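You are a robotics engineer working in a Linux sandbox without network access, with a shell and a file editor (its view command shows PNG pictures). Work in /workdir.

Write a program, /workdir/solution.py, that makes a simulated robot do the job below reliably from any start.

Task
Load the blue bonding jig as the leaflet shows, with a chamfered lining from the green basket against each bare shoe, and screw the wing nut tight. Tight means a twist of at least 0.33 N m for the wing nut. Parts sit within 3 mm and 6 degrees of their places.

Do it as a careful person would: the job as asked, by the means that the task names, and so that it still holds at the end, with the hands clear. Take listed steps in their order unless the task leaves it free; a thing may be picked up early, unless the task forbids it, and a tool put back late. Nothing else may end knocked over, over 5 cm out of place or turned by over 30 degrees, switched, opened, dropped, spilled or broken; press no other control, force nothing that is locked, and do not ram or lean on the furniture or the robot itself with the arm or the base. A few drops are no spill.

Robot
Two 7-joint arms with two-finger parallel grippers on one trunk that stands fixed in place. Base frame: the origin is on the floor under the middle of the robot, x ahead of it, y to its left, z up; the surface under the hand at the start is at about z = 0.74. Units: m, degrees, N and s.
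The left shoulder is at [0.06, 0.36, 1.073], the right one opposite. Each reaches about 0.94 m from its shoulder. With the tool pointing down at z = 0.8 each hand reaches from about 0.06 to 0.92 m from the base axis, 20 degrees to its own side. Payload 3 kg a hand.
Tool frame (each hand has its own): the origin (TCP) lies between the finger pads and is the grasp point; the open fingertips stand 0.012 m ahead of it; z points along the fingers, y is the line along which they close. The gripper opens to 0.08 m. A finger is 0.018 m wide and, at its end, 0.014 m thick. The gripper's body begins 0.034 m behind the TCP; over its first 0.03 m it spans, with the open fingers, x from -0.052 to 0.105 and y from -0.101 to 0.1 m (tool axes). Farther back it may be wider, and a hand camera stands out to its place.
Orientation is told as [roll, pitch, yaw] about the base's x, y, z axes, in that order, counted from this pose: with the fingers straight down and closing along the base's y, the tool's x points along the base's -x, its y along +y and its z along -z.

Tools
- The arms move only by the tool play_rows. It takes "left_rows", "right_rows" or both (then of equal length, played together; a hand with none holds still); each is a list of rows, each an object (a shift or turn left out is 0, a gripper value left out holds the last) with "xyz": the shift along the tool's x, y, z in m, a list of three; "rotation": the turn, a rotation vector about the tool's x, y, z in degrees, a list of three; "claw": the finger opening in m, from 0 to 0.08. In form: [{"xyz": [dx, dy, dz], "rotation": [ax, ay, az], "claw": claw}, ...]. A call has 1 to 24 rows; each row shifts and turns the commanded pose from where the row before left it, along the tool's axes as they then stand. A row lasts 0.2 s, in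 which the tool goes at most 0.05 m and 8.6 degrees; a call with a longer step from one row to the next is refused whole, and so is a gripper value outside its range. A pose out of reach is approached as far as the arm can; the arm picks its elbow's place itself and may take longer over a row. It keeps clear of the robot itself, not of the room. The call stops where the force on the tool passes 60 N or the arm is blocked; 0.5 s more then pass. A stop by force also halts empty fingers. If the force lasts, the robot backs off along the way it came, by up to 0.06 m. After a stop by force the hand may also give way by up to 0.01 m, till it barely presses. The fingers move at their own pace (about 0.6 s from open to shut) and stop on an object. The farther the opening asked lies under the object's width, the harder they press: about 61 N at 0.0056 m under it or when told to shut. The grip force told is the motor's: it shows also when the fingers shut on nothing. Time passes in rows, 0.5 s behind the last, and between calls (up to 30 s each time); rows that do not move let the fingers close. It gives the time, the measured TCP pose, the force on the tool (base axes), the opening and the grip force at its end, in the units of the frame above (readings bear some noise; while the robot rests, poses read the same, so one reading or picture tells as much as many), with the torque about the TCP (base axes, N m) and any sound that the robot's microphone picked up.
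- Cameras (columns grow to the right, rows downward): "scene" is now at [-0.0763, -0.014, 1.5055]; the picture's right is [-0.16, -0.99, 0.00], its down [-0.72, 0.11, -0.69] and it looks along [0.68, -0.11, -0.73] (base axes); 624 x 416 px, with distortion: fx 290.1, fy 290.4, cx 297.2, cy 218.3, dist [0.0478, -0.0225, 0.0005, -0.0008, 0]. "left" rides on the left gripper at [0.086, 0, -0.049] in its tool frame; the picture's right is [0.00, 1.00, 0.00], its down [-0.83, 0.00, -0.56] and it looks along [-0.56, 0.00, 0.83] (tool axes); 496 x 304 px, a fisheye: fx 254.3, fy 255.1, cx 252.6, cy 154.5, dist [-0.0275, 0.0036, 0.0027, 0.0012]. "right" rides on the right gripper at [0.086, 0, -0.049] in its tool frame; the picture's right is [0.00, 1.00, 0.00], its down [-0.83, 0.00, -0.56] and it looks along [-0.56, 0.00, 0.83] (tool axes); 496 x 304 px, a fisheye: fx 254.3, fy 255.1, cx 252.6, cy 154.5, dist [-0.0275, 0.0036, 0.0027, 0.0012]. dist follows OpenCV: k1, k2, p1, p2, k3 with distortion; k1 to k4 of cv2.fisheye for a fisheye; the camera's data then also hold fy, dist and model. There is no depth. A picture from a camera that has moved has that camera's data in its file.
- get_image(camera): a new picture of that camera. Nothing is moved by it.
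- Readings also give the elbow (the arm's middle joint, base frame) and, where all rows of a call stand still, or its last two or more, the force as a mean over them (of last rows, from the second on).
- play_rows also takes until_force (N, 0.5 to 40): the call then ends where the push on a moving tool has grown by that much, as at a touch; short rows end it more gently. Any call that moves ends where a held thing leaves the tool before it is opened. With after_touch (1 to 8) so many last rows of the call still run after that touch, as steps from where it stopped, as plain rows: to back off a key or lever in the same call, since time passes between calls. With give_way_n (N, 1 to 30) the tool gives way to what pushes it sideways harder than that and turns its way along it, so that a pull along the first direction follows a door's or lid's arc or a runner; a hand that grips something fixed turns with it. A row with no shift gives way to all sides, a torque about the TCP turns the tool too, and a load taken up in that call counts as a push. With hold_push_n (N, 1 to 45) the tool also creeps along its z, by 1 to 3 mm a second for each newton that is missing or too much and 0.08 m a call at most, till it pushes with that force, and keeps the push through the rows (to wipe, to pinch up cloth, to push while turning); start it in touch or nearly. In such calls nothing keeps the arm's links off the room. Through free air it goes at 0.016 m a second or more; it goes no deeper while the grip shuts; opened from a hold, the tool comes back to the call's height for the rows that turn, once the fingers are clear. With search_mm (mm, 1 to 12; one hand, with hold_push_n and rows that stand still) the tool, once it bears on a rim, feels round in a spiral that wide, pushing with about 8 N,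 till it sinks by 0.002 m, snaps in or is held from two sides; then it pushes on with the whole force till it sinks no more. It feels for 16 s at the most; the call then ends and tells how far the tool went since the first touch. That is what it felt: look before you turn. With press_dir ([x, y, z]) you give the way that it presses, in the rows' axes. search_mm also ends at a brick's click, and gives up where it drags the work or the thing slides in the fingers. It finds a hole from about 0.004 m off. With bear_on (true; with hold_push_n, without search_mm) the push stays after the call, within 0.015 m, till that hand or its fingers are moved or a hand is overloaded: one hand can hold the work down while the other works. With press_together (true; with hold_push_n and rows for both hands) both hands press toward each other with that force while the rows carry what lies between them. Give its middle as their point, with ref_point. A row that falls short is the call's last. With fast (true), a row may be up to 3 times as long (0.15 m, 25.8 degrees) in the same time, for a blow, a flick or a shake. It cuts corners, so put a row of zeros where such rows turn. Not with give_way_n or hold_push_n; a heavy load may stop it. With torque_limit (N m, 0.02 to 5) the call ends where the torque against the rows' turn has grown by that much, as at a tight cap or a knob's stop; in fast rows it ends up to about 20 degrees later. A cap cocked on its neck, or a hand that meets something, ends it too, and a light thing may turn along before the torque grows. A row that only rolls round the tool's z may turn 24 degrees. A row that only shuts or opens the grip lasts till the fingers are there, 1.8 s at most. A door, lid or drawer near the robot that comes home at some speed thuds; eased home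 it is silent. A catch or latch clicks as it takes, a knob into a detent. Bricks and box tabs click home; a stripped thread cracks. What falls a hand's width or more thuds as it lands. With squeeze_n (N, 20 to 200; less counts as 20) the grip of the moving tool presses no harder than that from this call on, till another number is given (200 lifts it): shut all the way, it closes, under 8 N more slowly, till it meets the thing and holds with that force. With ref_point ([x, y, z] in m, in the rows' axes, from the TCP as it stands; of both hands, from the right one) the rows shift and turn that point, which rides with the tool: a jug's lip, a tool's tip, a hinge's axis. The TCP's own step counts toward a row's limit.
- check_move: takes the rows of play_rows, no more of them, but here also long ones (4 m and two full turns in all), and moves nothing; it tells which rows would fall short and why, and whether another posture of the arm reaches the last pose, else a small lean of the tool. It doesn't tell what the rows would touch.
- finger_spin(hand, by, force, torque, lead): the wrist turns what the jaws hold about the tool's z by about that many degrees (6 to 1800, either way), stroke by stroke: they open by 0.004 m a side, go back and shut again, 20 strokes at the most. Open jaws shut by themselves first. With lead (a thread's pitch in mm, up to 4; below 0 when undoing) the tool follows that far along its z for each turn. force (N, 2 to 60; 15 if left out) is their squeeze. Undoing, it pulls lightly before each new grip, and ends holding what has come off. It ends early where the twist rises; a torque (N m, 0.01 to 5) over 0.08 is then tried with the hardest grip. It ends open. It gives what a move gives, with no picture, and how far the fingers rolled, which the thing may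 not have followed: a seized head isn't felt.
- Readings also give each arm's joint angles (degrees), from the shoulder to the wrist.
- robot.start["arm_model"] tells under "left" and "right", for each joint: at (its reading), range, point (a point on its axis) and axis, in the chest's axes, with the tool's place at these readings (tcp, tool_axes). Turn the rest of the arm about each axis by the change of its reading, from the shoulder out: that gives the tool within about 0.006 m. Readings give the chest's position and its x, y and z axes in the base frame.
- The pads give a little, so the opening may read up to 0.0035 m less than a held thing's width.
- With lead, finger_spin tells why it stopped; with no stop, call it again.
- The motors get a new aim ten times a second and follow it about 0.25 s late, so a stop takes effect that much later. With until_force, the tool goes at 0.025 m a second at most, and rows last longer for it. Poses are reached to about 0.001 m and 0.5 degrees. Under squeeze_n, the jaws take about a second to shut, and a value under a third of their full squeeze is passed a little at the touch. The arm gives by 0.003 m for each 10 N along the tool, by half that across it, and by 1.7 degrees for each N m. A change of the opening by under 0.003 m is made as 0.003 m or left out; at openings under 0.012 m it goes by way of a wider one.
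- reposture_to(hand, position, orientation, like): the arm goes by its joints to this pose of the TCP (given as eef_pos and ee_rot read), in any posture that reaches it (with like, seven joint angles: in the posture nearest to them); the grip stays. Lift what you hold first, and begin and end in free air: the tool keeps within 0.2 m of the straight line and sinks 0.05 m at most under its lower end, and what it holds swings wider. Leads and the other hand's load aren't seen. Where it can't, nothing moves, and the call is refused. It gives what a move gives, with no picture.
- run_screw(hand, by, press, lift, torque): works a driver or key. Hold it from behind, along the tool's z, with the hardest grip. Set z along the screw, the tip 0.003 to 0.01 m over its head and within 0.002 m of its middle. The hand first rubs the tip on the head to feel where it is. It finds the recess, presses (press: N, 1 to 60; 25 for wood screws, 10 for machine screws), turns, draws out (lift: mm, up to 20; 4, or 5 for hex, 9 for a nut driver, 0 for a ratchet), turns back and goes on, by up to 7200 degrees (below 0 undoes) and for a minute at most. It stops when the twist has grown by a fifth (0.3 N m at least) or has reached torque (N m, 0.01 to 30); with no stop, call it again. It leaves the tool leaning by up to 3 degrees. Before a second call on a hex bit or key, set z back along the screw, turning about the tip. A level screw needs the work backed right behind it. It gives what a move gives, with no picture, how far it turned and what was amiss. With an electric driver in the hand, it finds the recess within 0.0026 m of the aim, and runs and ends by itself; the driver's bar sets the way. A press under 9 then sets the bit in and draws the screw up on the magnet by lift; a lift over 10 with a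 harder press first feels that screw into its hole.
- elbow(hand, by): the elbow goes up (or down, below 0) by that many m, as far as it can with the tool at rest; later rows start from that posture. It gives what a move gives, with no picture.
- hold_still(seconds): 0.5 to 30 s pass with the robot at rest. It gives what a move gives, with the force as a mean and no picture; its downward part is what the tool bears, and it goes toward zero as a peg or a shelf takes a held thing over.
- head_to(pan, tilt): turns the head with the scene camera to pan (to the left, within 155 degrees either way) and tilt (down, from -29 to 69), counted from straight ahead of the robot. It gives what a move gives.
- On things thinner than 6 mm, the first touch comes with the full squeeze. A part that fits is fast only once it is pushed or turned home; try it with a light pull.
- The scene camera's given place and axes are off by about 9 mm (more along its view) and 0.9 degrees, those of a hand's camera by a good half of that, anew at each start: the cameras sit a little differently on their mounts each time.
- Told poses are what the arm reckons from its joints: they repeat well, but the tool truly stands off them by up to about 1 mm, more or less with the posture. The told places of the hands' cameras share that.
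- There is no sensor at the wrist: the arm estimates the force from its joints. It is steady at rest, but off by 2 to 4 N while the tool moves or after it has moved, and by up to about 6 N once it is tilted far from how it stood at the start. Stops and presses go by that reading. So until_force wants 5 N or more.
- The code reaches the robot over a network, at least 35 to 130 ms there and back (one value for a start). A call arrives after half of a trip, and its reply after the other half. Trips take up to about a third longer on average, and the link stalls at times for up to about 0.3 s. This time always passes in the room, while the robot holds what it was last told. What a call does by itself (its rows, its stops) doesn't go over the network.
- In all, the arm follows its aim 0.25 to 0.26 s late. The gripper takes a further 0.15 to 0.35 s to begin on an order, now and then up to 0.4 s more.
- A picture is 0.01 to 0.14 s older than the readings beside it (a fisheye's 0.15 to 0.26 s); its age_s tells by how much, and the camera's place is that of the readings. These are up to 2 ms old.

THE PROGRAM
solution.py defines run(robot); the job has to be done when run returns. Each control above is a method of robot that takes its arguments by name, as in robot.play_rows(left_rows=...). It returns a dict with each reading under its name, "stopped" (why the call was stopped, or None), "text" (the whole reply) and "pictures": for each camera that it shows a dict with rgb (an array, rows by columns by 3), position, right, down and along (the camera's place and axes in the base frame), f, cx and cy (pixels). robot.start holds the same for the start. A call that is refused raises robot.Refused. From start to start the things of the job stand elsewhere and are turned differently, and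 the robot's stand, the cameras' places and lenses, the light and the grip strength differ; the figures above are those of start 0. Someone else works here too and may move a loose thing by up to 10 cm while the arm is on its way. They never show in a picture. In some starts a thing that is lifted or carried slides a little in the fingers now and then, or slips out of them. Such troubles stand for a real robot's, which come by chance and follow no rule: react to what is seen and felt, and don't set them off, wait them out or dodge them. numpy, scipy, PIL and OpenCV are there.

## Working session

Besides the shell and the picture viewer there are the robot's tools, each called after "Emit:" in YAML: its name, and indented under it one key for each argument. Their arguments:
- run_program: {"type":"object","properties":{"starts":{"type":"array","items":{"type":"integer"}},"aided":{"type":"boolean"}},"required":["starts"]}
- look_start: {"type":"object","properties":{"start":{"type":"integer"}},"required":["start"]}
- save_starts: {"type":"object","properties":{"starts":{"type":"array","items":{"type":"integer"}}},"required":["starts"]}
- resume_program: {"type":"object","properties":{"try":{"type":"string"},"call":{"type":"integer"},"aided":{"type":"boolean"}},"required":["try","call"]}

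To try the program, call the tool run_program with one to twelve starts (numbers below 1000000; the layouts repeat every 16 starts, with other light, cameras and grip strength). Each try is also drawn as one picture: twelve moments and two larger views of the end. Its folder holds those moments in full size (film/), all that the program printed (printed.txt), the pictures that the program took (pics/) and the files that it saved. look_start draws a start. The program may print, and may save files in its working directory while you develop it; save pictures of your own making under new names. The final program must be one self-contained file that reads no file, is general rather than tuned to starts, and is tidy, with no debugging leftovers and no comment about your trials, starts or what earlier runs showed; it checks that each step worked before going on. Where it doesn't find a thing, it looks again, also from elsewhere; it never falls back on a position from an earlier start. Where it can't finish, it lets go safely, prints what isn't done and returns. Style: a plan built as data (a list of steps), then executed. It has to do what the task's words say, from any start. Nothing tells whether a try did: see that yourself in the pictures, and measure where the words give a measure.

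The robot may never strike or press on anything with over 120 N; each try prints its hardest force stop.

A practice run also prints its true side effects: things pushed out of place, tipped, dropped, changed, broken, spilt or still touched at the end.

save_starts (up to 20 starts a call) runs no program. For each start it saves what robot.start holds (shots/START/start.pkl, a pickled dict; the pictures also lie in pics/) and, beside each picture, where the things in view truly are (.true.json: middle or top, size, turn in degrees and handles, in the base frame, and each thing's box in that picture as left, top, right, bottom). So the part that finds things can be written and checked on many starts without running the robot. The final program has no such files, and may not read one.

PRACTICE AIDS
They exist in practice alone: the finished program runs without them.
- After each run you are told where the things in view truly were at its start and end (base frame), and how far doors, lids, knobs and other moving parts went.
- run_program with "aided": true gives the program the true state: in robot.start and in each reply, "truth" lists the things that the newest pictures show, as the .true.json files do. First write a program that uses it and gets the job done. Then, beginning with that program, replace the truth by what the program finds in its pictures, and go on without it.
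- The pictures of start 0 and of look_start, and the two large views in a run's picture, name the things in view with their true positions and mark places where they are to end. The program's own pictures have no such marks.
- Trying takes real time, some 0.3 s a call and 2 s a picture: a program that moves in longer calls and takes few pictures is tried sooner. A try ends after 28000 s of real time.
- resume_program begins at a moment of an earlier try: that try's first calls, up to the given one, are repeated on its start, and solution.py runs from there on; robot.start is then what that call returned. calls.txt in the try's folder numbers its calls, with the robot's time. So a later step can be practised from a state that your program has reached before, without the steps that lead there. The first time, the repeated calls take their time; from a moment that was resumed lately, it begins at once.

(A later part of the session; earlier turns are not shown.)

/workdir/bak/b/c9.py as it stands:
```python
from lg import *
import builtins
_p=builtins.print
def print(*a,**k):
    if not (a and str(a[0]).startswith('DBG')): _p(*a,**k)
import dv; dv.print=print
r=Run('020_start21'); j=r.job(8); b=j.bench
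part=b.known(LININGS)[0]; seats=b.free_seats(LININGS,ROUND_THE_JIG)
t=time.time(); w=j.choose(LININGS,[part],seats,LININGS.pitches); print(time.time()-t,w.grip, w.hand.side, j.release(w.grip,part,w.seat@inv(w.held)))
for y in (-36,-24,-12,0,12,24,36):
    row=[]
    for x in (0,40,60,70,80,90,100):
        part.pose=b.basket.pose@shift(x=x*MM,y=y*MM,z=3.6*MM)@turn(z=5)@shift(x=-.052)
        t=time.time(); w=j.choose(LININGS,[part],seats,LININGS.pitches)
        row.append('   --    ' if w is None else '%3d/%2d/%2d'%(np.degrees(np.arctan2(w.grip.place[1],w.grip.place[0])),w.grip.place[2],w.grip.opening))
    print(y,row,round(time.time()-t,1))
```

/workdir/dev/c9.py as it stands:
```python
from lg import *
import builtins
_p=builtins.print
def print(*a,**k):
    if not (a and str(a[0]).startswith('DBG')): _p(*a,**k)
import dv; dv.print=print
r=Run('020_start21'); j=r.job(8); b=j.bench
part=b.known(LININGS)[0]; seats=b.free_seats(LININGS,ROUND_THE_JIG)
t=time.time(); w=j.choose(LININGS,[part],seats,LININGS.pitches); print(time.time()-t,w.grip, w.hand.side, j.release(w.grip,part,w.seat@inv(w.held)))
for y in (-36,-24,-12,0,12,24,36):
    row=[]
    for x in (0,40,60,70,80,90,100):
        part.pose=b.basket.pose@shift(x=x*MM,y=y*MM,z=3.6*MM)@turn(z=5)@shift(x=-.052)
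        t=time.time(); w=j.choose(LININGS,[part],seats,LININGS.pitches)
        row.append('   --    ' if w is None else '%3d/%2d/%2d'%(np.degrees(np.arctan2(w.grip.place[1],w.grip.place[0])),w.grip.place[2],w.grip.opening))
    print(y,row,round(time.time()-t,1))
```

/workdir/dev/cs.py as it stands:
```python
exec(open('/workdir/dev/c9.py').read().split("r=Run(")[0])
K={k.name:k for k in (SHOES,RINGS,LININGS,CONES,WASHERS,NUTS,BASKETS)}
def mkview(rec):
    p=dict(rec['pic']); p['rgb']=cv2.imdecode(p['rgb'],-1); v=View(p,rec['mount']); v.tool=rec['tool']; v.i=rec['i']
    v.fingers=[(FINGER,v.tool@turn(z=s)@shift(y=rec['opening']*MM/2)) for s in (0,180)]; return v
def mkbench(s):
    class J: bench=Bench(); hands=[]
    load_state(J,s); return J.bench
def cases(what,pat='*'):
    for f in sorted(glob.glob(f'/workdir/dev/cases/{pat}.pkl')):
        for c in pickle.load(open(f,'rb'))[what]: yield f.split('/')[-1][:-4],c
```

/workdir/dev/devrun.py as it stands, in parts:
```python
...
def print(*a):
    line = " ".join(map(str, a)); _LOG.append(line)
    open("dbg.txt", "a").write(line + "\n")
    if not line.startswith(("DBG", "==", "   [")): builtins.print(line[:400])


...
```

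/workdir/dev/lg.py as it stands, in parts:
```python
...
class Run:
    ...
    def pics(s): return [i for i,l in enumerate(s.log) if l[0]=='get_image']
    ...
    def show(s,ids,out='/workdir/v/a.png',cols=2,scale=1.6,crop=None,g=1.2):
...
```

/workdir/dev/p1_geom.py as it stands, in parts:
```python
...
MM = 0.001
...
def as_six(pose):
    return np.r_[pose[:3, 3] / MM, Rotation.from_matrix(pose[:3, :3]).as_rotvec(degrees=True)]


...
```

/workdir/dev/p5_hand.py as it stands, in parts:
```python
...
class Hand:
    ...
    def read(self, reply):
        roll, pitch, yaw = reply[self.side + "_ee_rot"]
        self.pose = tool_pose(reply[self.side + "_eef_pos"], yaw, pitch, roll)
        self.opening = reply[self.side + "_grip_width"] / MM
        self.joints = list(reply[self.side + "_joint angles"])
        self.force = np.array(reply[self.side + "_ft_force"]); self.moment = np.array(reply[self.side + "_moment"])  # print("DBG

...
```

Emit:
run_program:
  starts: [68,69,70,71,72,73,74,75,76,77]

```text
start 68: the program ran to its end; ended at 512 s after 290 calls; force stops 0; side effects: none; picture: runs/046_start68/film.png
truly, at the start (base frame, m): clamp ring middle [0.589, -0.168, 0.754], turned 118.0 degrees; spreader cone middle [0.65, 0.078, 0.76], turned -5.0 degrees; chamfered lining middle [0.376, 0.181, 0.76], turned 2.0 degrees; bare clutch shoe middle [0.355, -0.101, 0.757], turned 179.0 degrees; chamfered lining middle [0.429, 0.199, 0.76], turned 9.0 degrees; bare clutch shoe middle [0.459, -0.229, 0.757], turned -89.0 degrees; chamfered lining middle [0.485, 0.197, 0.76], turned 16.0 degrees; bare clutch shoe middle [0.36, -0.214, 0.757], turned 109.0 degrees; thick washer middle [0.436, -0.111, 0.761], turned 94.0 degrees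; wing nut middle [0.667, -0.038, 0.759], turned -4.0 degrees; green basket middle [0.431, 0.194, 0.785], turned 8.0 degrees; blue-taped bundle middle [0.63, -0.372, 0.757], turned -94.0 degrees; red-taped bundle middle [0.505, -0.328, 0.757], turned -96.0 degrees; washer rest middle [0.436, -0.111, 0.753], turned -86.0 degrees
truly, at the end (base frame, m): clamp ring middle [0.482, 0.02, 0.768], turned 138.0 degrees; spreader cone middle [0.483, 0.02, 0.781], turned -60.0 degrees; chamfered lining middle [0.436, 0.017, 0.771], turned -175.0 degrees; bare clutch shoe middle [0.451, 0.017, 0.771], turned -174.0 degrees; chamfered lining middle [0.501, 0.063, 0.771], turned 67.0 degrees; bare clutch shoe middle [0.502, -0.007, 0.771], turned -55.0 degrees; chamfered lining middle [0.511, -0.018, 0.771], turned -53.0 degrees; bare clutch shoe middle [0.496, 0.05, 0.771], turned 65.0 degrees; thick washer middle [0.483, 0.02, 0.796], turned 98.0 degrees; wing nut middle [0.483, 0.02, 0.809], turned 167.0 degrees; brown mailer front wall middle [0.404, -0.63, 0.748], turned to 0.0 degrees (shut 90.0, open 0.0); brown mailer right front ear middle [0.416, -0.749, 0.748], turned to -0.0 degrees (shut 90.0, open 0.0); brown mailer left front ear middle [0.394, -0.511, 0.748], turned to -0.0 degrees (shut 90.0, open 0.0); brown mailer middle [0.491, -0.622, 0.748], turned -85.0 degrees; brown mailer right outer wall middle [0.502, -0.746, 0.748], turned to 0.0 degrees (shut 90.0, open 0.0); brown mailer right wall top middle [0.505, -0.778, 0.748], turned to 0.0 degrees (shut 90.0, open 0.0)
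truly, parts that move: brown mailer front wall turns from 90 (shut) to 0 (open) degrees: 0 at the start, 0 to 0 on the way, 0 at the end; brown mailer right front ear turns from 90 (shut) to 0 (open) degrees: -0 at the start, -0 to -0 on the way, -0 at the end; brown mailer left front ear turns from 90 (shut) to 0 (open) degrees: -0 at the start, -0 to -0 on the way, -0 at the end; brown mailer right outer wall turns from 90 (shut) to 0 (open) degrees: 0 at the start, 0 to 0 on the way, 0 at the end; brown mailer right wall top turns from 90 (shut) to 0 (open) degrees: 0 at the start, 0 to 0 on the way, 0 at the end; brown mailer left inner wall turns from 90 (shut) to 0 (open) degrees: 0 at the start, 0 to 0 on the way, 0 at the end; brown mailer left wall top turns from 90 (shut) to 0 (open) degrees: 0 at the start, 0 to 0 on the way, 0 at the end; brown mailer left outer wall turns from 90 (shut) to 0 (open) degrees: 0 at the start, 0 to 0 on the way, 0 at the end
ALL DONE

start 69: the program ran to its end; ended at 537 s after 301 calls; force stops 0; side effects: none; picture: runs/046_start69/film.png
truly, at the start (base frame, m): clamp ring middle [0.711, -0.201, 0.752], turned 86.0 degrees; spreader cone middle [0.575, -0.163, 0.758], turned -96.0 degrees; chamfered lining middle [0.506, 0.184, 0.758], turned -4.0 degrees; bare clutch shoe middle [0.45, -0.087, 0.755], turned 121.0 degrees; chamfered lining middle [0.561, 0.196, 0.758], turned 3.0 degrees; bare clutch shoe middle [0.45, -0.169, 0.755], turned -60.0 degrees; chamfered lining middle [0.616, 0.188, 0.758], turned 10.0 degrees; bare clutch shoe middle [0.476, -0.27, 0.755], turned 147.0 degrees; thick washer middle [0.422, -0.005, 0.759], turned 111.0 degrees; wing nut middle [0.667, 0.021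, 0.756], turned -47.0 degrees; red-taped bundle middle [0.601, -0.333, 0.755], turned 85.0 degrees; green basket middle [0.563, 0.191, 0.783], turned 2.0 degrees; blue-taped bundle middle [0.727, -0.371, 0.755], turned -93.0 degrees; washer rest middle [0.422, -0.005, 0.751], turned -69.0 degrees; brown mailer left inner wall middle [0.571, -0.437, 0.746], turned to 0.0 degrees (shut 90.0, open 0.0); brown mailer left wall top middle [0.574, -0.468, 0.746], turned to 0.0 degrees (shut 90.0, open 0.0)
truly, at the end (base frame, m): clamp ring middle [0.573, 0.018, 0.766], turned 104.0 degrees; spreader cone middle [0.574, 0.019, 0.779], turned -75.0 degrees; chamfered lining middle [0.526, 0.013, 0.769], turned -175.0 degrees; bare clutch shoe middle [0.587, 0.049, 0.769], turned 66.0 degrees; chamfered lining middle [0.596, 0.061, 0.773], turned 60.0 degrees; bare clutch shoe middle [0.593, -0.007, 0.769], turned -53.0 degrees; chamfered lining middle [0.601, -0.019, 0.769], turned -53.0 degrees; bare clutch shoe middle [0.542, 0.015, 0.769], turned -174.0 degrees; thick washer middle [0.573, 0.018, 0.794], turned 101.0 degrees; wing nut middle [0.573, 0.019, 0.807], turned 174.0 degrees; brown mailer front wall middle [0.505, -0.632, 0.746], turned to 0.0 degrees (shut 90.0, open 0.0); brown mailer right front ear middle [0.519, -0.751, 0.746], turned to -0.0 degrees (shut 90.0, open 0.0); brown mailer left front ear middle [0.493, -0.514, 0.746], turned to -0.0 degrees (shut 90.0, open 0.0); brown mailer middle [0.591, -0.623, 0.746], turned -84.0 degrees
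truly, parts that move: brown mailer left inner wall turns from 90 (shut) to 0 (open) degrees: 0 at the start, 0 to 0 on the way, 0 at the end; brown mailer left wall top turns from 90 (shut) to 0 (open) degrees: 0 at the start, 0 to 0 on the way, 0 at the end; brown mailer front wall turns from 90 (shut) to 0 (open) degrees: 0 at the start, 0 to 0 on the way, 0 at the end; brown mailer right front ear turns from 90 (shut) to 0 (open) degrees: -0 at the start, -0 to -0 on the way, -0 at the end; brown mailer left front ear turns from 90 (shut) to 0 (open) degrees: -0 at the start, -0 to -0 on the way, -0 at the end; brown mailer left outer wall turns from 90 (shut) to 0 (open) degrees: 0 at the start, 0 to 0 on the way, 0 at the end; brown mailer left back ear turns from 90 (shut) to 0 (open) degrees: 0 at the start, 0 to 0 on the way, 0 at the end
ALL DONE

start 70: the program ran to its end; ended at 626 s after 339 calls; force stops 0; side effects: none; picture: runs/046_start70/film.png
truly, at the start (base frame, m): clamp ring middle [0.879, -0.067, 0.741], turned 138.0 degrees; spreader cone middle [0.696, 0.143, 0.747], turned 25.0 degrees; chamfered lining middle [0.478, 0.173, 0.747], turned 42.0 degrees; bare clutch shoe middle [0.672, -0.178, 0.744], turned -41.0 degrees; chamfered lining middle [0.508, 0.221, 0.747], turned 49.0 degrees; bare clutch shoe middle [0.768, -0.123, 0.744], turned 40.0 degrees; chamfered lining middle [0.552, 0.255, 0.747], turned 56.0 degrees; bare clutch shoe middle [0.805, -0.298, 0.744], turned 115.0 degrees; thick washer middle [0.516, -0.043, 0.748], turned 161.0 degrees; wing nut middle [0.854, 0.048, 0.745], turned -112.0 degrees; green basket middle [0.512, 0.219, 0.772], turned 48.0 degrees; washer rest middle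 [0.516, -0.043, 0.74], turned -19.0 degrees; red-taped bundle middle [0.906, -0.229, 0.744], turned -55.0 degrees; leaflet middle [0.89, 0.273, 0.866], turned -52.0 degrees
truly, at the end (base frame, m): clamp ring middle [0.659, 0.016, 0.755], turned 94.0 degrees; spreader cone middle [0.659, 0.017, 0.768], turned 12.0 degrees; chamfered lining middle [0.627, -0.02, 0.757], turned -131.0 degrees; bare clutch shoe middle [0.69, 0.009, 0.758], turned -13.0 degrees; chamfered lining middle [0.645, 0.062, 0.757], turned 107.0 degrees; bare clutch shoe middle [0.649, 0.048, 0.758], turned 107.0 degrees; chamfered lining middle [0.705, 0.005, 0.757], turned -12.0 degrees; bare clutch shoe middle [0.637, -0.007, 0.758], turned -133.0 degrees; thick washer middle [0.659, 0.017, 0.782], turned 116.0 degrees; wing nut middle [0.658, 0.016, 0.796], turned -18.0 degrees; door lever middle [0.579, 0.812, 1.014], turned to -0.0 degrees (shut 0.0, open 40.0); door middle [0.368, 1.009, 0.993], turned to 0.0 degrees (shut 0.0, open 100.0)
truly, parts that move: door lever turns from 0 (shut) to 40 (open) degrees: -0 at the start, -0 to -0 on the way, -0 at the end; door turns from 0 (shut) to 100 (open) degrees: 0 at the start, 0 to 0 on the way, 0 at the end; brown mailer left inner wall turns from 90 (shut) to 0 (open) degrees: 0 at the start, 0 to 0 on the way, 0 at the end; brown mailer left wall top turns from 90 (shut) to 0 (open) degrees: 0 at the start, 0 to 0 on the way, 0 at the end; brown mailer left outer wall turns from 90 (shut) to 0 (open) degrees: 0 at the start, 0 to 0 on the way, 0 at the end; brown mailer left front ear turns from 90 (shut) to 0 (open) degrees: -0 at the start, -0 to -0 on the way, -0 at the end; brown mailer left back ear turns from 90 (shut)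 to 0 (open) degrees: 0 at the start, 0 to 0 on the way, 0 at the end
Trouble: the lining has moved.
Trouble: the fingers met something at the washer.
ALL DONE

start 71: the program ran to its end; ended at 581 s after 309 calls; force stops 0; side effects: none; picture: runs/046_start71/film.png
truly, at the start (base frame, m): clamp ring middle [0.817, -0.136, 0.739], turned 133.0 degrees; spreader cone middle [0.751, 0.139, 0.745], turned -49.0 degrees; chamfered lining middle [0.457, 0.086, 0.745], turned 48.0 degrees; bare clutch shoe middle [0.62, -0.201, 0.742], turned 69.0 degrees; chamfered lining middle [0.482, 0.137, 0.745], turned 55.0 degrees; bare clutch shoe middle [0.683, -0.172, 0.742], turned 49.0 degrees; chamfered lining middle [0.522, 0.175, 0.745], turned 62.0 degrees; bare clutch shoe middle [0.69, -0.278, 0.742], turned -175.0 degrees; thick washer middle [0.524, -0.101, 0.746], turned 155.0 degrees; wing nut middle [0.752, 0.002, 0.743], turned 146.0 degrees; green basket middle [0.487, 0.135, 0.77], turned 54.0 degrees; washer rest middle [0.524, -0.101, 0.738], turned -25.0 degrees
truly, at the end (base frame, m): clamp ring middle [0.646, -0.017, 0.753], turned 151.0 degrees; spreader cone middle [0.646, -0.017, 0.766], turned -167.0 degrees; chamfered lining middle [0.614, -0.05, 0.756], turned -133.0 degrees; bare clutch shoe middle [0.677, -0.024, 0.756], turned -14.0 degrees; chamfered lining middle [0.633, 0.028, 0.756], turned 107.0 degrees; bare clutch shoe middle [0.637, 0.014, 0.756], turned 107.0 degrees; chamfered lining middle [0.692, -0.027, 0.756], turned -11.0 degrees; bare clutch shoe middle [0.624, -0.04, 0.756], turned -134.0 degrees; thick washer middle [0.645, -0.017, 0.781], turned 96.0 degrees; wing nut middle [0.646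, -0.017, 0.794], turned -23.0 degrees; door lever middle [0.576, 0.78, 1.013], turned to -0.0 degrees (shut 0.0, open 40.0); door middle [0.367, 0.979, 0.991], turned to 0.0 degrees (shut 0.0, open 100.0)
truly, parts that move: door lever turns from 0 (shut) to 40 (open) degrees: -0 at the start, -0 to -0 on the way, -0 at the end; door turns from 0 (shut) to 100 (open) degrees: 0 at the start, 0 to 0 on the way, 0 at the end; brown mailer left inner wall turns from 90 (shut) to 0 (open) degrees: 0 at the start, 0 to 0 on the way, 0 at the end; brown mailer left wall top turns from 90 (shut) to 0 (open) degrees: 0 at the start, 0 to 0 on the way, 0 at the end; brown mailer left front ear turns from 90 (shut) to 0 (open) degrees: -0 at the start, -0 to -0 on the way, -0 at the end
ALL DONE

start 72: the program ran to its end; ended at 584 s after 284 calls; force stops 0; side effects: none; picture: runs/046_start72/film.png
truly, at the start (base frame, m): clamp ring middle [0.798, -0.065, 0.75], turned 128.0 degrees; spreader cone middle [0.657, 0.085, 0.756], turned 135.0 degrees; chamfered lining middle [0.435, 0.091, 0.756], turned 40.0 degrees; bare clutch shoe middle [0.592, -0.189, 0.753], turned 94.0 degrees; chamfered lining middle [0.466, 0.137, 0.756], turned 47.0 degrees; bare clutch shoe middle [0.781, -0.218, 0.753], turned -46.0 degrees; chamfered lining middle [0.512, 0.169, 0.756], turned 54.0 degrees; bare clutch shoe middle [0.669, -0.246, 0.753], turned -101.0 degrees; thick washer middle [0.516, -0.065, 0.757], turned 131.0 degrees; wing nut middle [0.731, 0.041, 0.755], turned 124.0 degrees; washer rest middle [0.516, -0.065, 0.749], turned -49.0 degrees; leaflet middle [0.8, 0.264, 0.876], turned -38.0 degrees; green basket middle [0.471,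 0.135, 0.781], turned 46.0 degrees
truly, at the end (base frame, m): clamp ring middle [0.623, -0.034, 0.764], turned 141.0 degrees; spreader cone middle [0.623, -0.034, 0.777], turned 58.0 degrees; chamfered lining middle [0.667, -0.048, 0.767], turned -16.0 degrees; bare clutch shoe middle [0.615, -0.003, 0.767], turned 103.0 degrees; chamfered lining middle [0.612, 0.012, 0.767], turned 104.0 degrees; bare clutch shoe middle [0.653, -0.043, 0.767], turned -16.0 degrees; chamfered lining middle [0.589, -0.065, 0.767], turned -136.0 degrees; bare clutch shoe middle [0.599, -0.056, 0.767], turned -136.0 degrees; thick washer middle [0.523, -0.058, 0.756], turned 121.0 degrees; wing nut middle [0.731, 0.041, 0.755], turned 124.0 degrees; door lever middle [0.59, 0.765, 1.024], turned to -0.0 degrees (shut 0.0, open 40.0); door middle [0.391, 0.974, 1.002], turned to 0.0 degrees (shut 0.0, open 100.0)
truly, parts that move: door lever turns from 0 (shut) to 40 (open) degrees: -0 at the start, -0 to -0 on the way, -0 at the end; door turns from 0 (shut) to 100 (open) degrees: 0 at the start, 0 to 0 on the way, 0 at the end; brown mailer left inner wall turns from 90 (shut) to 0 (open) degrees: 0 at the start, 0 to 0 on the way, 0 at the end; brown mailer left wall top turns from 90 (shut) to 0 (open) degrees: 0 at the start, 0 to 0 on the way, 0 at the end; brown mailer left outer wall turns from 90 (shut) to 0 (open) degrees: 0 at the start, 0 to 0 on the way, 0 at the end; brown mailer left back ear turns from 90 (shut) to 0 (open) degrees: 0 at the start, 0 to 0 on the way, 0 at the end
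Trouble: the right arm was held up: stopped in row 3 (right hand): the held thing left the tool; the commanded pose is now the measured one.
Trouble: the grip missed the washer.
Trouble: no hand can bring the washer to its seat.
Trouble: no hand can bring the washer to its seat.
Trouble: no hand can bring the washer to its seat.
Trouble: no hand can bring the washer to its seat.
Trouble: no hand can bring the washer to its seat.
Trouble: no hand can bring the washer to its seat.
Trouble: no hand can bring the washer to its seat.
Trouble: no hand can bring the washer to its seat.
NOT DONE put the washer on the cone

start 73: the program ran to its end; ended at 1042 s after 523 calls; force stops 1, the hardest at 60 N; side effects: none; picture: runs/046_start73/film.png
truly, at the start (base frame, m): clamp ring middle [0.625, -0.583, 0.745], turned 74.0 degrees; spreader cone middle [0.666, -0.337, 0.751], turned -5.0 degrees; chamfered lining middle [0.487, -0.189, 0.751], turned 0.0 degrees; bare clutch shoe middle [0.377, -0.491, 0.748], turned 173.0 degrees; chamfered lining middle [0.541, -0.173, 0.751], turned 7.0 degrees; bare clutch shoe middle [0.474, -0.529, 0.748], turned -84.0 degrees; chamfered lining middle [0.596, -0.177, 0.751], turned 14.0 degrees; bare clutch shoe middle [0.447, -0.622, 0.748], turned -43.0 degrees; thick washer middle [0.41, -0.39, 0.752], turned 112.0 degrees; wing nut middle [0.662, -0.467, 0.749], turned -176.0 degrees; washer rest middle [0.41, -0.39, 0.744], turned -68.0 degrees; red-taped bundle middle [0.548, -0.737, 0.748], turned -97.0 degrees; green basket middle [0.543, -0.178, 0.776], turned 6.0 degrees; brown mailer left inner wall middle [0.515, -0.844, 0.739], turned to 0.0 degrees (shut 90.0, open 0.0); brown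 mailer left wall top middle [0.518, -0.875, 0.739], turned to 0.0 degrees (shut 90.0, open 0.0); blue-taped bundle middle [0.672, -0.784, 0.757], turned -95.0 degrees
truly, at the end (base frame, m): clamp ring middle [0.53, -0.389, 0.759], turned 94.0 degrees; spreader cone middle [0.53, -0.389, 0.772], turned -15.0 degrees; chamfered lining middle [0.482, -0.392, 0.762], turned -176.0 degrees; bare clutch shoe middle [0.497, -0.391, 0.762], turned -175.0 degrees; chamfered lining middle [0.549, -0.346, 0.762], turned 66.0 degrees; bare clutch shoe middle [0.548, -0.415, 0.762], turned -55.0 degrees; chamfered lining middle [0.558, -0.429, 0.762], turned -56.0 degrees; bare clutch shoe middle [0.544, -0.359, 0.762], turned 65.0 degrees; thick washer middle [0.53, -0.389, 0.787], turned 40.0 degrees; wing nut middle [0.53, -0.389, 0.8], turned -50.0 degrees; red-taped bundle middle [0.548, -0.737, 0.748], turned -97.0 degrees; brown mailer left inner wall middle [0.515, -0.844, 0.739], turned to 0.0 degrees (shut 90.0, open 0.0); washer rest middle [0.41, -0.39, 0.744], turned -68.0 degrees; brown mailer left front ear middle [0.435, -0.919, 0.739], turned to -0.0 degrees (shut 90.0, open 0.0)
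truly, parts that move: brown mailer left inner wall turns from 90 (shut) to 0 (open) degrees: 0 at the start, 0 to 0 on the way, 0 at the end; brown mailer left wall top turns from 90 (shut) to 0 (open) degrees: 0 at the start, 0 to 0 on the way, 0 at the end; brown mailer left front ear turns from 90 (shut) to 0 (open) degrees: -0 at the start, -0 to -0 on the way, -0 at the end; brown mailer left outer wall turns from 90 (shut) to 0 (open) degrees: 0 at the start, 0 to 0 on the way, 0 at the end; brown mailer left back ear turns from 90 (shut) to 0 (open) degrees: 0 at the start, 0 to 0 on the way, 0 at the end; brown mailer left lid wing turns from 90 (shut) to 0 (open) degrees: 0 at the start, 0 to 0 on the way, 0 at the end
Trouble: the right arm was held up: stopped in row 10 (right hand): the held thing left the tool; the commanded pose is now the measured one.
Trouble: no hand can bring the lining to its seat.
Trouble: no hand can bring the lining to its seat.
Trouble: the left camera does not make out the jig.
Trouble: the left camera does not make out the jig.
Trouble: the left camera does not make out the jig.
Trouble: no hand can bring the lining to its seat.
Trouble: no hand can bring the lining to its seat.
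Trouble: no hand can bring the lining to its seat.
ALL DONE

start 74: the program ran to its end; ended at 560 s after 299 calls; force stops 0; side effects: none; picture: runs/046_start74/film.png
truly, at the start (base frame, m): clamp ring middle [0.836, 0.004, 0.754], turned 121.0 degrees; spreader cone middle [0.695, 0.203, 0.761], turned 85.0 degrees; chamfered lining middle [0.472, 0.215, 0.76], turned 39.0 degrees; bare clutch shoe middle [0.531, 0.042, 0.757], turned 138.0 degrees; chamfered lining middle [0.504, 0.261, 0.76], turned 46.0 degrees; bare clutch shoe middle [0.683, -0.037, 0.757], turned -51.0 degrees; chamfered lining middle [0.55, 0.293, 0.76], turned 53.0 degrees; bare clutch shoe middle [0.753, -0.162, 0.757], turned 33.0 degrees; thick washer middle [0.567, -0.012, 0.761], turned 126.0 degrees; wing nut middle [0.768, 0.114, 0.759], turned -40.0 degrees; green basket middle [0.508, 0.259, 0.785], turned 45.0 degrees; washer rest middle [0.567, -0.012, 0.753], turned -54.0 degrees; red-taped bundle middle [0.904, -0.145, 0.757], turned -55.0 degrees
truly, at the end (base frame, m): clamp ring middle [0.656, 0.1, 0.768], turned 93.0 degrees; spreader cone middle [0.657, 0.1, 0.781], turned 72.0 degrees; chamfered lining middle [0.625, 0.066, 0.771], turned -133.0 degrees; bare clutch shoe middle [0.647, 0.131, 0.771], turned 107.0 degrees; chamfered lining middle [0.643, 0.145, 0.771], turned 106.0 degrees; bare clutch shoe middle [0.634, 0.076, 0.771], turned -133.0 degrees; chamfered lining middle [0.702, 0.088, 0.771], turned -12.0 degrees; bare clutch shoe middle [0.687, 0.093, 0.771], turned -14.0 degrees; thick washer middle [0.656, 0.101, 0.796], turned 127.0 degrees; wing nut middle [0.656, 0.1, 0.809], turned 91.0 degrees; door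 middle [0.367, 1.093, 1.006], turned to 0.0 degrees (shut 0.0, open 100.0)
truly, parts that move: door turns from 0 (shut) to 100 (open) degrees: 0 at the start, 0 to 0 on the way, 0 at the end; brown mailer left inner wall turns from 90 (shut) to 0 (open) degrees: 0 at the start, 0 to 0 on the way, 0 at the end; brown mailer left wall top turns from 90 (shut) to 0 (open) degrees: 0 at the start, 0 to 0 on the way, 0 at the end; brown mailer left outer wall turns from 90 (shut) to 0 (open) degrees: 0 at the start, 0 to 0 on the way, 0 at the end; brown mailer left front ear turns from 90 (shut) to 0 (open) degrees: -0 at the start, -0 to -0 on the way, -0 at the end; brown mailer left back ear turns from 90 (shut) to 0 (open) degrees: 0 at the start, 0 to 0 on the way, 0 at the end
ALL DONE

start 75: the program ran to its end; ended at 331 s after 160 calls; force stops 0; side effects: none; picture: runs/046_start75/film.png
truly, at the start (base frame, m): clamp ring middle [0.775, -0.111, 0.738], turned 28.0 degrees; spreader cone middle [0.656, 0.119, 0.744], turned -133.0 degrees; chamfered lining middle [0.382, 0.129, 0.744], turned 30.0 degrees; bare clutch shoe middle [0.594, -0.13, 0.741], turned 67.0 degrees; chamfered lining middle [0.42, 0.17, 0.744], turned 37.0 degrees; bare clutch shoe middle [0.667, -0.199, 0.741], turned 37.0 degrees; chamfered lining middle [0.471, 0.194, 0.744], turned 44.0 degrees; bare clutch shoe middle [0.689, -0.339, 0.741], turned -129.0 degrees; thick washer middle [0.444, -0.034, 0.745], turned 160.0 degrees; wing nut middle [0.664, -0.065, 0.742], turned 30.0 degrees; green basket middle [0.425, 0.167, 0.769], turned 36.0 degrees; washer rest middle [0.444, -0.034, 0.737], turned -20.0 degrees; red-taped bundle middle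 [0.793, -0.265, 0.741], turned 117.0 degrees; leaflet middle [0.858, 0.169, 0.864], turned -50.0 degrees; brown mailer left inner wall middle [0.823, -0.369, 0.732], turned to 0.0 degrees (shut 90.0, open 0.0)
truly, at the end (base frame, m): clamp ring middle [0.775, -0.111, 0.738], turned 28.0 degrees; spreader cone middle [0.656, 0.119, 0.744], turned -133.0 degrees; chamfered lining middle [0.381, 0.13, 0.744], turned 31.0 degrees; bare clutch shoe middle [0.54, 0.132, 0.741], turned -56.0 degrees; chamfered lining middle [0.42, 0.17, 0.744], turned 38.0 degrees; bare clutch shoe middle [0.578, 0.05, 0.755], turned 99.0 degrees; chamfered lining middle [0.47, 0.195, 0.744], turned 45.0 degrees; bare clutch shoe middle [0.557, -0.003, 0.755], turned -141.0 degrees; thick washer middle [0.444, -0.034, 0.745], turned 160.0 degrees; wing nut middle [0.679, -0.124, 0.742], turned 30.0 degrees; door lever middle [0.622, 0.816, 1.012], turned to -0.0 degrees (shut 0.0, open 40.0); door middle [0.442, 1.042, 0.99], turned to 0.0 degrees (shut 0.0, open 100.0)
truly, parts that move: brown mailer left inner wall turns from 90 (shut) to 0 (open) degrees: 0 at the start, 0 to 0 on the way, 0 at the end; door lever turns from 0 (shut) to 40 (open) degrees: -0 at the start, -0 to -0 on the way, -0 at the end; door turns from 0 (shut) to 100 (open) degrees: 0 at the start, 0 to 0 on the way, 0 at the end; brown mailer left wall top turns from 90 (shut) to 0 (open) degrees: 0 at the start, 0 to 0 on the way, 0 at the end; brown mailer left outer wall turns from 90 (shut) to 0 (open) degrees: 0 at the start, 0 to 0 on the way, 0 at the end; brown mailer left front ear turns from 90 (shut) to 0 (open) degrees: -0 at the start, -0 to -0 on the way, -0 at the end; brown mailer left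 back ear turns from 90 (shut) to 0 (open) degrees: 0 at the start, 0 to 0 on the way, 0 at the end
Trouble: the right arm was held up: stopped in row 14 (right hand): the held thing left the tool; the commanded pose is now the measured one.
Trouble: no hand can bring the shoe to its seat.
Trouble: no hand can bring the shoe to its seat.
Trouble: no hand can bring the shoe to its seat.
Trouble: no hand can bring the shoe to its seat.
Trouble: no hand can bring the shoe to its seat.
Trouble: no hand can bring the shoe to its seat.
Trouble: no hand can bring the shoe to its seat.
Trouble: no hand can bring the shoe to its seat.
Trouble: no hand can bring the shoe to its seat.
Trouble: no hand can bring the shoe to its seat.
NOT DONE put the third shoe on its pins

start 76: the program ran to its end; ended at 153 s after 52 calls; force stops 0; side effects: none; picture: runs/046_start76/film.png
truly, at the start (base frame, m): clamp ring middle [0.849, -0.159, 0.747], turned 142.0 degrees; spreader cone middle [0.823, 0.045, 0.753], turned 136.0 degrees; chamfered lining middle [0.486, 0.118, 0.753], turned 23.0 degrees; bare clutch shoe middle [0.679, -0.168, 0.75], turned 91.0 degrees; chamfered lining middle [0.53, 0.153, 0.753], turned 30.0 degrees; bare clutch shoe middle [0.658, -0.273, 0.75], turned 21.0 degrees; chamfered lining middle [0.583, 0.171, 0.753], turned 37.0 degrees; bare clutch shoe middle [0.772, -0.363, 0.75], turned 130.0 degrees; thick washer middle [0.542, -0.077, 0.754], turned 156.0 degrees; wing nut middle [0.799, -0.052, 0.751], turned -91.0 degrees; green basket middle [0.534, 0.15, 0.778], turned 29.0 degrees; washer rest middle [0.542, -0.077, 0.746], turned -24.0 degrees; leaflet middle [0.91, 0.191, 0.873], turned -47.0 degrees
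truly, at the end (base frame, m): clamp ring middle [0.849, -0.159, 0.747], turned 142.0 degrees; spreader cone middle [0.823, 0.045, 0.753], turned 136.0 degrees; chamfered lining middle [0.486, 0.118, 0.753], turned 23.0 degrees; bare clutch shoe middle [0.679, -0.168, 0.75], turned 91.0 degrees; chamfered lining middle [0.53, 0.153, 0.753], turned 30.0 degrees; bare clutch shoe middle [0.658, -0.273, 0.75], turned 21.0 degrees; chamfered lining middle [0.583, 0.171, 0.753], turned 37.0 degrees; bare clutch shoe middle [0.772, -0.363, 0.75], turned 130.0 degrees; thick washer middle [0.542, -0.077, 0.754], turned 156.0 degrees; wing nut middle [0.799, -0.052, 0.751], turned -91.0 degrees; door middle [0.491, 0.98, 0.999], turned to 0.0 degrees (shut 0.0, open 100.0); door lever middle [0.675, 0.758, 1.021], turned to -0.0 degrees (shut 0.0, open 40.0)
truly, parts that move: door turns from 0 (shut) to 100 (open) degrees: 0 at the start, 0 to 0 on the way, 0 at the end; door lever turns from 0 (shut) to 40 (open) degrees: -0 at the start, -0 to -0 on the way, -0 at the end; brown mailer left inner wall turns from 90 (shut) to 0 (open) degrees: 0 at the start, 0 to 0 on the way, 0 at the end
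Trouble: no shoe was found.
NOT DONE put the first shoe on its pins

start 77: the program ran to its end; ended at 533 s after 285 calls; force stops 0; side effects: none; picture: runs/046_start77/film.png
truly, at the start (base frame, m): clamp ring middle [0.836, -0.004, 0.752], turned -117.0 degrees; spreader cone middle [0.658, 0.193, 0.759], turned 93.0 degrees; chamfered lining middle [0.391, 0.173, 0.758], turned 41.0 degrees; bare clutch shoe middle [0.649, -0.043, 0.755], turned 115.0 degrees; chamfered lining middle [0.421, 0.22, 0.758], turned 48.0 degrees; bare clutch shoe middle [0.698, -0.12, 0.755], turned -42.0 degrees; chamfered lining middle [0.465, 0.254, 0.758], turned 55.0 degrees; bare clutch shoe middle [0.766, -0.158, 0.755], turned -41.0 degrees; thick washer middle [0.496, 0.045, 0.759], turned 129.0 degrees; wing nut middle [0.735, 0.135, 0.757], turned 8.0 degrees; green basket middle [0.425, 0.218, 0.783], turned 47.0 degrees; washer rest middle [0.496, 0.045, 0.751], turned -51.0 degrees
truly, at the end (base frame, m): clamp ring middle [0.635, 0.077, 0.766], turned -174.0 degrees; spreader cone middle [0.636, 0.077, 0.779], turned 5.0 degrees; chamfered lining middle [0.603, 0.043, 0.769], turned -131.0 degrees; bare clutch shoe middle [0.626, 0.108, 0.769], turned 107.0 degrees; chamfered lining middle [0.621, 0.122, 0.769], turned 108.0 degrees; bare clutch shoe middle [0.668, 0.071, 0.769], turned -13.0 degrees; chamfered lining middle [0.682, 0.067, 0.769], turned -13.0 degrees; bare clutch shoe middle [0.614, 0.053, 0.769], turned -133.0 degrees; thick washer middle [0.635, 0.078, 0.794], turned -109.0 degrees; wing nut middle [0.635, 0.078, 0.808], turned 12.0 degrees; door lever middle [0.546, 0.872, 1.026], turned to -0.0 degrees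 (shut 0.0, open 40.0); door middle [0.332, 1.067, 1.004], turned to 0.0 degrees (shut 0.0, open 100.0)
truly, parts that move: door lever turns from 0 (shut) to 40 (open) degrees: -0 at the start, -0 to -0 on the way, -0 at the end; door turns from 0 (shut) to 100 (open) degrees: 0 at the start, 0 to 0 on the way, 0 at the end; brown mailer left inner wall turns from 90 (shut) to 0 (open) degrees: 0 at the start, 0 to 0 on the way, 0 at the end; brown mailer left wall top turns from 90 (shut) to 0 (open) degrees: 0 at the start, 0 to 0 on the way, 0 at the end; brown mailer left outer wall turns from 90 (shut) to 0 (open) degrees: 0 at the start, 0 to 0 on the way, 0 at the end; brown mailer left front ear turns from 90 (shut) to 0 (open) degrees: -0 at the start, -0 to -0 on the way, -0 at the end; brown mailer left back ear turns from 90 (shut) to 0 (open) degrees: 0 at the start, 0 to 0 on the way, 0 at the end
ALL DONE
```

```bash
cd /workdir && grep -v "picture" runs/046_start76/dbg.txt | cut -c1-200 | head -40; cd dev; cat > c51.py <<'E'
exec(open('cs.py').read())
r=Run(sys.argv[1]); print(r.pics()); r.show([int(a) for a in sys.argv[2:]], cols=2 if len(sys.argv)<7 else 3, scale=1.6 if len(sys.argv)<7 else 1.1)
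E
python c51.py 046_start76 3 5 7 9 11 13
```

```text
== step 0 find the jig call 0 cpu 1
== step 1 find the parts call 3 cpu 1
DBG calibrated right 5 [ 2.03 -7.02  6.37  0.15  0.37 -0.03] [655.57 -41.64 753.46  -0.19   0.05  39.81]
DBG calibrated left 5 [  1.93  -3.42 -10.78  -0.42   0.12   0.16] [655.07 -41.71 753.2   -0.15   0.13  39.68]
DBG survey [0.28 0.31 0.74] []
DBG survey [0.28 0.31 0.74] []
DBG survey [0.28 0.31 0.74] []
== step 2 put the first shoe on its pins call 30 cpu 31
DBG survey [0.28 0.31 0.74] []
DBG survey [0.28 0.31 0.74] []
DBG survey [0.28 0.31 0.74] []
DBG fallen 1.02 [324. 337. 772.] 89!; 0.98 [324. 335. 771.] 88!; 0.88 [478. 468. 747.] 90!;
DBG fallen 1.02 [324. 337. 772.] 89!; 0.98 [324. 335. 771.] 88!; 0.88 [478. 468. 747.] 90!;
DBG fallen 1.14 [427. 320. 781.] 56!; 1.09 [430. 320. 780.] 55!; 1.02 [324. 337. 772.] 89!;
DBG survey [0.38 0.43 0.74] []
DBG survey [0.38 0.43 0.74] []
DBG survey [0.38 0.43 0.74] []
Trouble: no shoe was found.
NOT DONE put the first shoe on its pins
[3, 5, 7, 9, 11, 13, 16, 18, 20, 22, 24, 26, 28, 30, 32, 34, 36, 38, 40, 42, 44, 46, 48]
```

View /workdir/v/a.png

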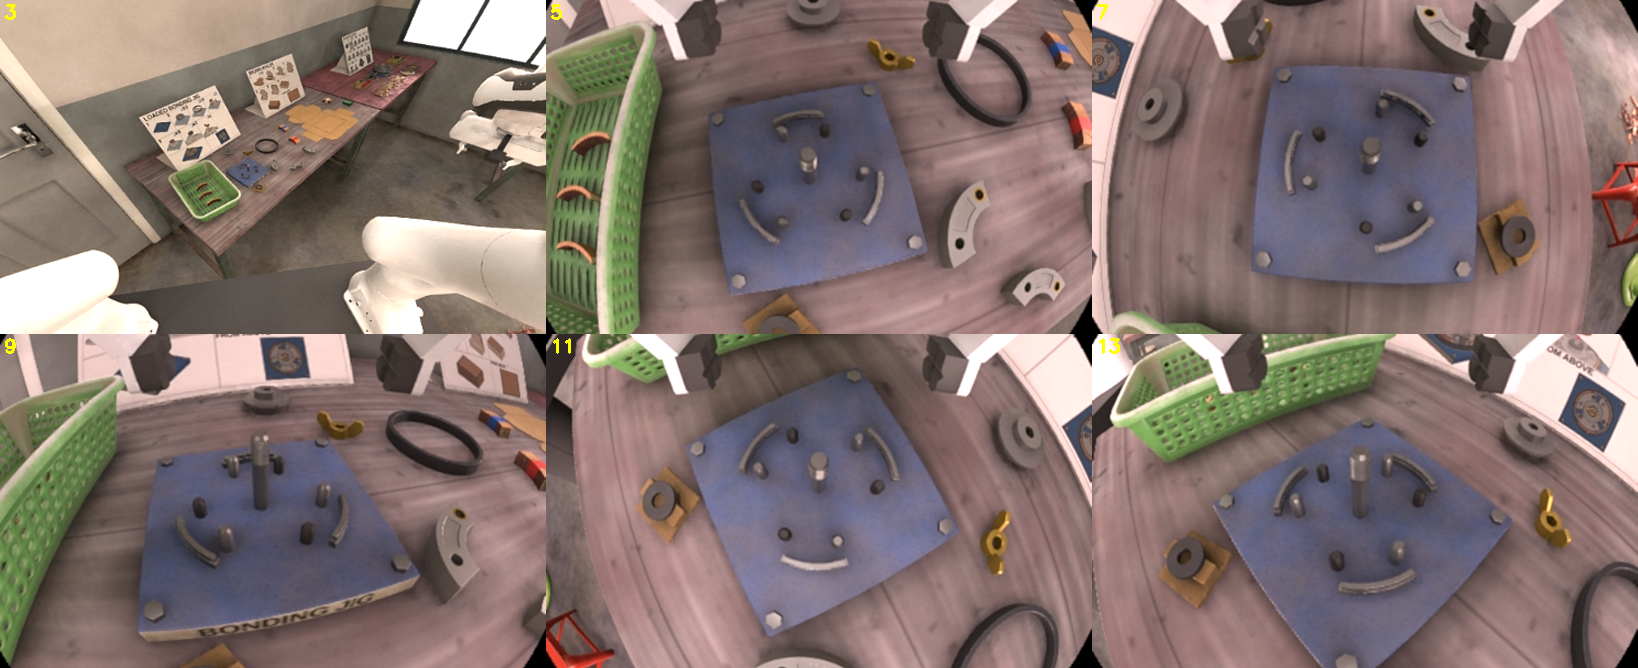

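```bash
cd /workdir/dev && sed -n 1,126p p4_find.py; cat > c52.py <<'E'
exec(open('cs.py').read())
r=Run(sys.argv[1]); b=r.job().bench
for x in b.boards: y=x[x[:,2]<b.table+MM]; print(y[0],y[-1],x[:,2].max())
print(as_six(b.basket.pose))
E
python c52.py 046_start76
```

```text
# ---------------------------------------------------------------- finding things

class Map:
    """A square of cells on the table, rows along the base's y and columns along its x."""

    def __init__(self, centre, half, cell):
        self.cell = cell
        steps = np.arange(-round(half / cell), round(half / cell) + 1) * cell
        self.xy = np.stack(np.meshgrid(centre[0] + steps, centre[1] + steps), -1)

    def picture(self, view, height):
        """The view laid on a level plane, and where it shows that plane."""
        pixels = view.project(np.dstack([self.xy, np.full(self.xy.shape[:2], height)]))
        return view.sample(pixels, method=cv2.INTER_LINEAR), view.shows(pixels)

    def place(self, col_row):
        return self.xy[0, 0] + np.asarray(col_row, float) * self.cell


def tints(rgb, grey):
    """Brightness, yellowness (blue below 0) and redness (green below 0) against a grey, as logarithms."""
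    r, g, b = np.moveaxis(np.log((np.maximum(rgb, 0) + 4) / (grey + 4)), -1, 0)
    return np.stack([(r + g + b) / 3, (r + g) / 2 - b, r - g], -1)


def has_hue(tint, hues):
    """Whether the yellowness and the redness lie within these ranges."""
    low, high = np.transpose(hues)
    return np.all((low < tint[..., 1:]) & (tint[..., 1:] < high), -1)


def tinted_map(view, area, height):
    image, shown = area.picture(view, height)
    image = cv2.GaussianBlur(image, (0, 0), 1.2)
    return tints(image, np.median(image[shown], 0) if shown.any() else 1.0) * shown[..., None]


def find_blue_plate(view, area, height):
    """The pose of the largest filled square of blue (its heading modulo 90 degrees), or None."""
    light, yellow, red = np.moveaxis(tinted_map(view, area, height), -1, 0)
    blue = np.clip(-yellow - red / 2 - np.abs(red) / 2, -0.1, 0.45).astype(np.float32)
    size = round(1.6 * PLATE * MM / area.cell)
    filled = cv2.blur(blue, (size, size))
    row, col = np.unravel_index(filled.argmax(), filled.shape)
    if filled[row, col] < 0.1:
        return None
    mask = cv2.morphologyEx((blue > 0.55 * filled[row, col]).astype(np.uint8), cv2.MORPH_OPEN, np.ones((3, 3)))
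    mask[np.linalg.norm(area.xy - area.xy[row, col], axis=2) > 0.13] = 0
    mask = cv2.morphologyEx(mask, cv2.MORPH_CLOSE, np.ones((size // 6, size // 6)))
    outlines = cv2.findContours(mask, cv2.RETR_EXTERNAL, cv2.CHAIN_APPROX_NONE)[0]
    if not outlines:
        return None
    middle, sides, angle = cv2.minAreaRect(max(outlines, key=cv2.contourArea))
    if not all(0.12 < side * area.cell < 0.18 for side in sides):
        return None
    return shift(*area.place(middle), height) @ turn(z=wrap(angle, 90))


def find_boards(view, area, table, beyond):
    """Clouds of points for the white boards that lean back behind the work."""
    light, yellow, red = np.moveaxis(tinted_map(view, area, table), -1, 0)
    white = ((light > 0.5) & (np.abs(yellow) < 0.25) & (np.abs(red) < 0.17)).astype(np.uint8)
    white = cv2.morphologyEx(white, cv2.MORPH_OPEN, np.ones((7, 7)))
    white = cv2.morphologyEx(white, cv2.MORPH_CLOSE, np.ones((19, 19)))
    foot, clouds = view.pose[:2, 3], []
    for outline in cv2.findContours(white, cv2.RETR_EXTERNAL, cv2.CHAIN_APPROX_SIMPLE)[0]:
        hull = area.place(cv2.approxPolyDP(cv2.convexHull(outline), 3, True)[:, 0]) - foot
        if cv2.contourArea(outline) * area.cell ** 2 < 0.012 or np.linalg.norm(hull, axis=1).min() < beyond:
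            continue
        bearings = np.arctan2(hull[:, 1], hull[:, 0])
        front = np.argmax(bearings - np.roll(bearings, -1))
        start, end = hull[front] + foot, hull[(front + 1) % len(hull)] + foot
        length = np.linalg.norm(end - start)
        run = (end - start) / length
        back = np.array([-run[1], run[0]])
        clouds.append([[*(start + s * run + 0.42 * h * back), table + h]
                       for s in np.arange(-0.08, length + 0.08, 0.012) for h in np.arange(0, 0.28, 0.012)])
    return [np.array(cloud) for cloud in clouds]


def scan(view, area, shape, tint, height, yaws, count):
    """The upright poses at which the shape's outline from above, and its tint against the ground, best fit the view."""
    eye, body = shape.middle + 10 * UP, [(shape, np.eye(4))]
    points, tangents, _ = shape.edges(eye)
    keep = in_sight(points, eye, body) & (np.abs(tangents[:, 2]) < 0.9)
    points, tangents = points[keep], tangents[keep]
    flat = cKDTree(points[:, :2]).query_ball_point(points[:, :2], 0.7 * MM)
    keep = np.array([points[near, 2].max() < z + MM for near, z in zip(flat, points[:, 2])])
    points, tangents = points[keep], tangents[keep]
    across = 2 * MM * np.cross(UP, tangents) / np.linalg.norm(tangents[:, :2], axis=1)[:, None]
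    below = lambda p: 1.0 * ~in_sight(p * [1, 1, 0] - MM * UP, eye, body)
    inward = below(points + across) - below(points - across)
    middle = np.r_[eye[:2], 0]
    points = points - middle
    reach = int((np.linalg.norm(points[:, :2], axis=1).max() + 2 * MM) / area.cell) + 2
    layers = np.round((points[:, 2].max() - points[:, 2]) / (7 * MM))

    def correlate(image, places, weights):
        cols, rows = np.round(places[:, :2] / area.cell).astype(int).T + reach
        kernel = np.zeros((2 * reach + 1, 2 * reach + 1), np.float32)
        np.add.at(kernel, (rows, cols), weights)
        return cv2.filter2D(image.astype(np.float32), -1, kernel, borderType=cv2.BORDER_REPLICATE)

    outline, colour = np.zeros((2, len(yaws)) + area.xy.shape[:2], np.float32)
    for layer in np.unique(layers):
        these = layers == layer
        image, shown = area.picture(view, height + points[these, 2].mean())
        field = edge_field(image, 1.0) * cv2.erode(shown.astype(np.uint8), np.ones((7, 7)))[..., None]
        tinted = tints(image, 100.0) @ tint * shown
        for i, yaw in enumerate(yaws):
            at, side = carry(turn(z=yaw), points[these]), carry(turn(z=yaw), across[these])
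            wanted = doubled_normal(carry(turn(z=yaw), tangents[these]))
            outline[i] += sum(correlate(field[..., k], at, wanted[:, k]) for k in (0, 1)) / len(points)
            colour[i] += correlate(tinted, np.r_[at + side, at - side],
                                   np.r_[inward[these], -inward[these]]) / np.abs(inward).sum()
    scores = outline + np.minimum(colour, 1.0)
    best, found = scores.max(0), []
    for _ in range(count):
        at = np.unravel_index(best.argmax(), best.shape)
        turned = turn(z=yaws[scores[:, at[0], at[1]].argmax()])
        found.append(shift(*area.xy[at], height) @ turned @ shift(*-middle))
        aside = (area.xy - area.xy[at]) @ turned[:2, :2]
        best[np.linalg.norm(aside / np.where(np.ptp(points, axis=0)[:2] < 0.018, 0.009, 0.028), axis=2) < 1] = -9
    return found
[0.86 0.82 0.74] [0.49 0.45 0.74] 1.0160563997385625
[0.68 0.3  0.74] [ 1.05 -0.08  0.74] 1.0160563997385625
[ 1.15 -0.17  0.74] [ 1.4  -0.45  0.74] 1.0160563997385625
[523.57 142.36 740.06   0.     0.    30.  ]
```

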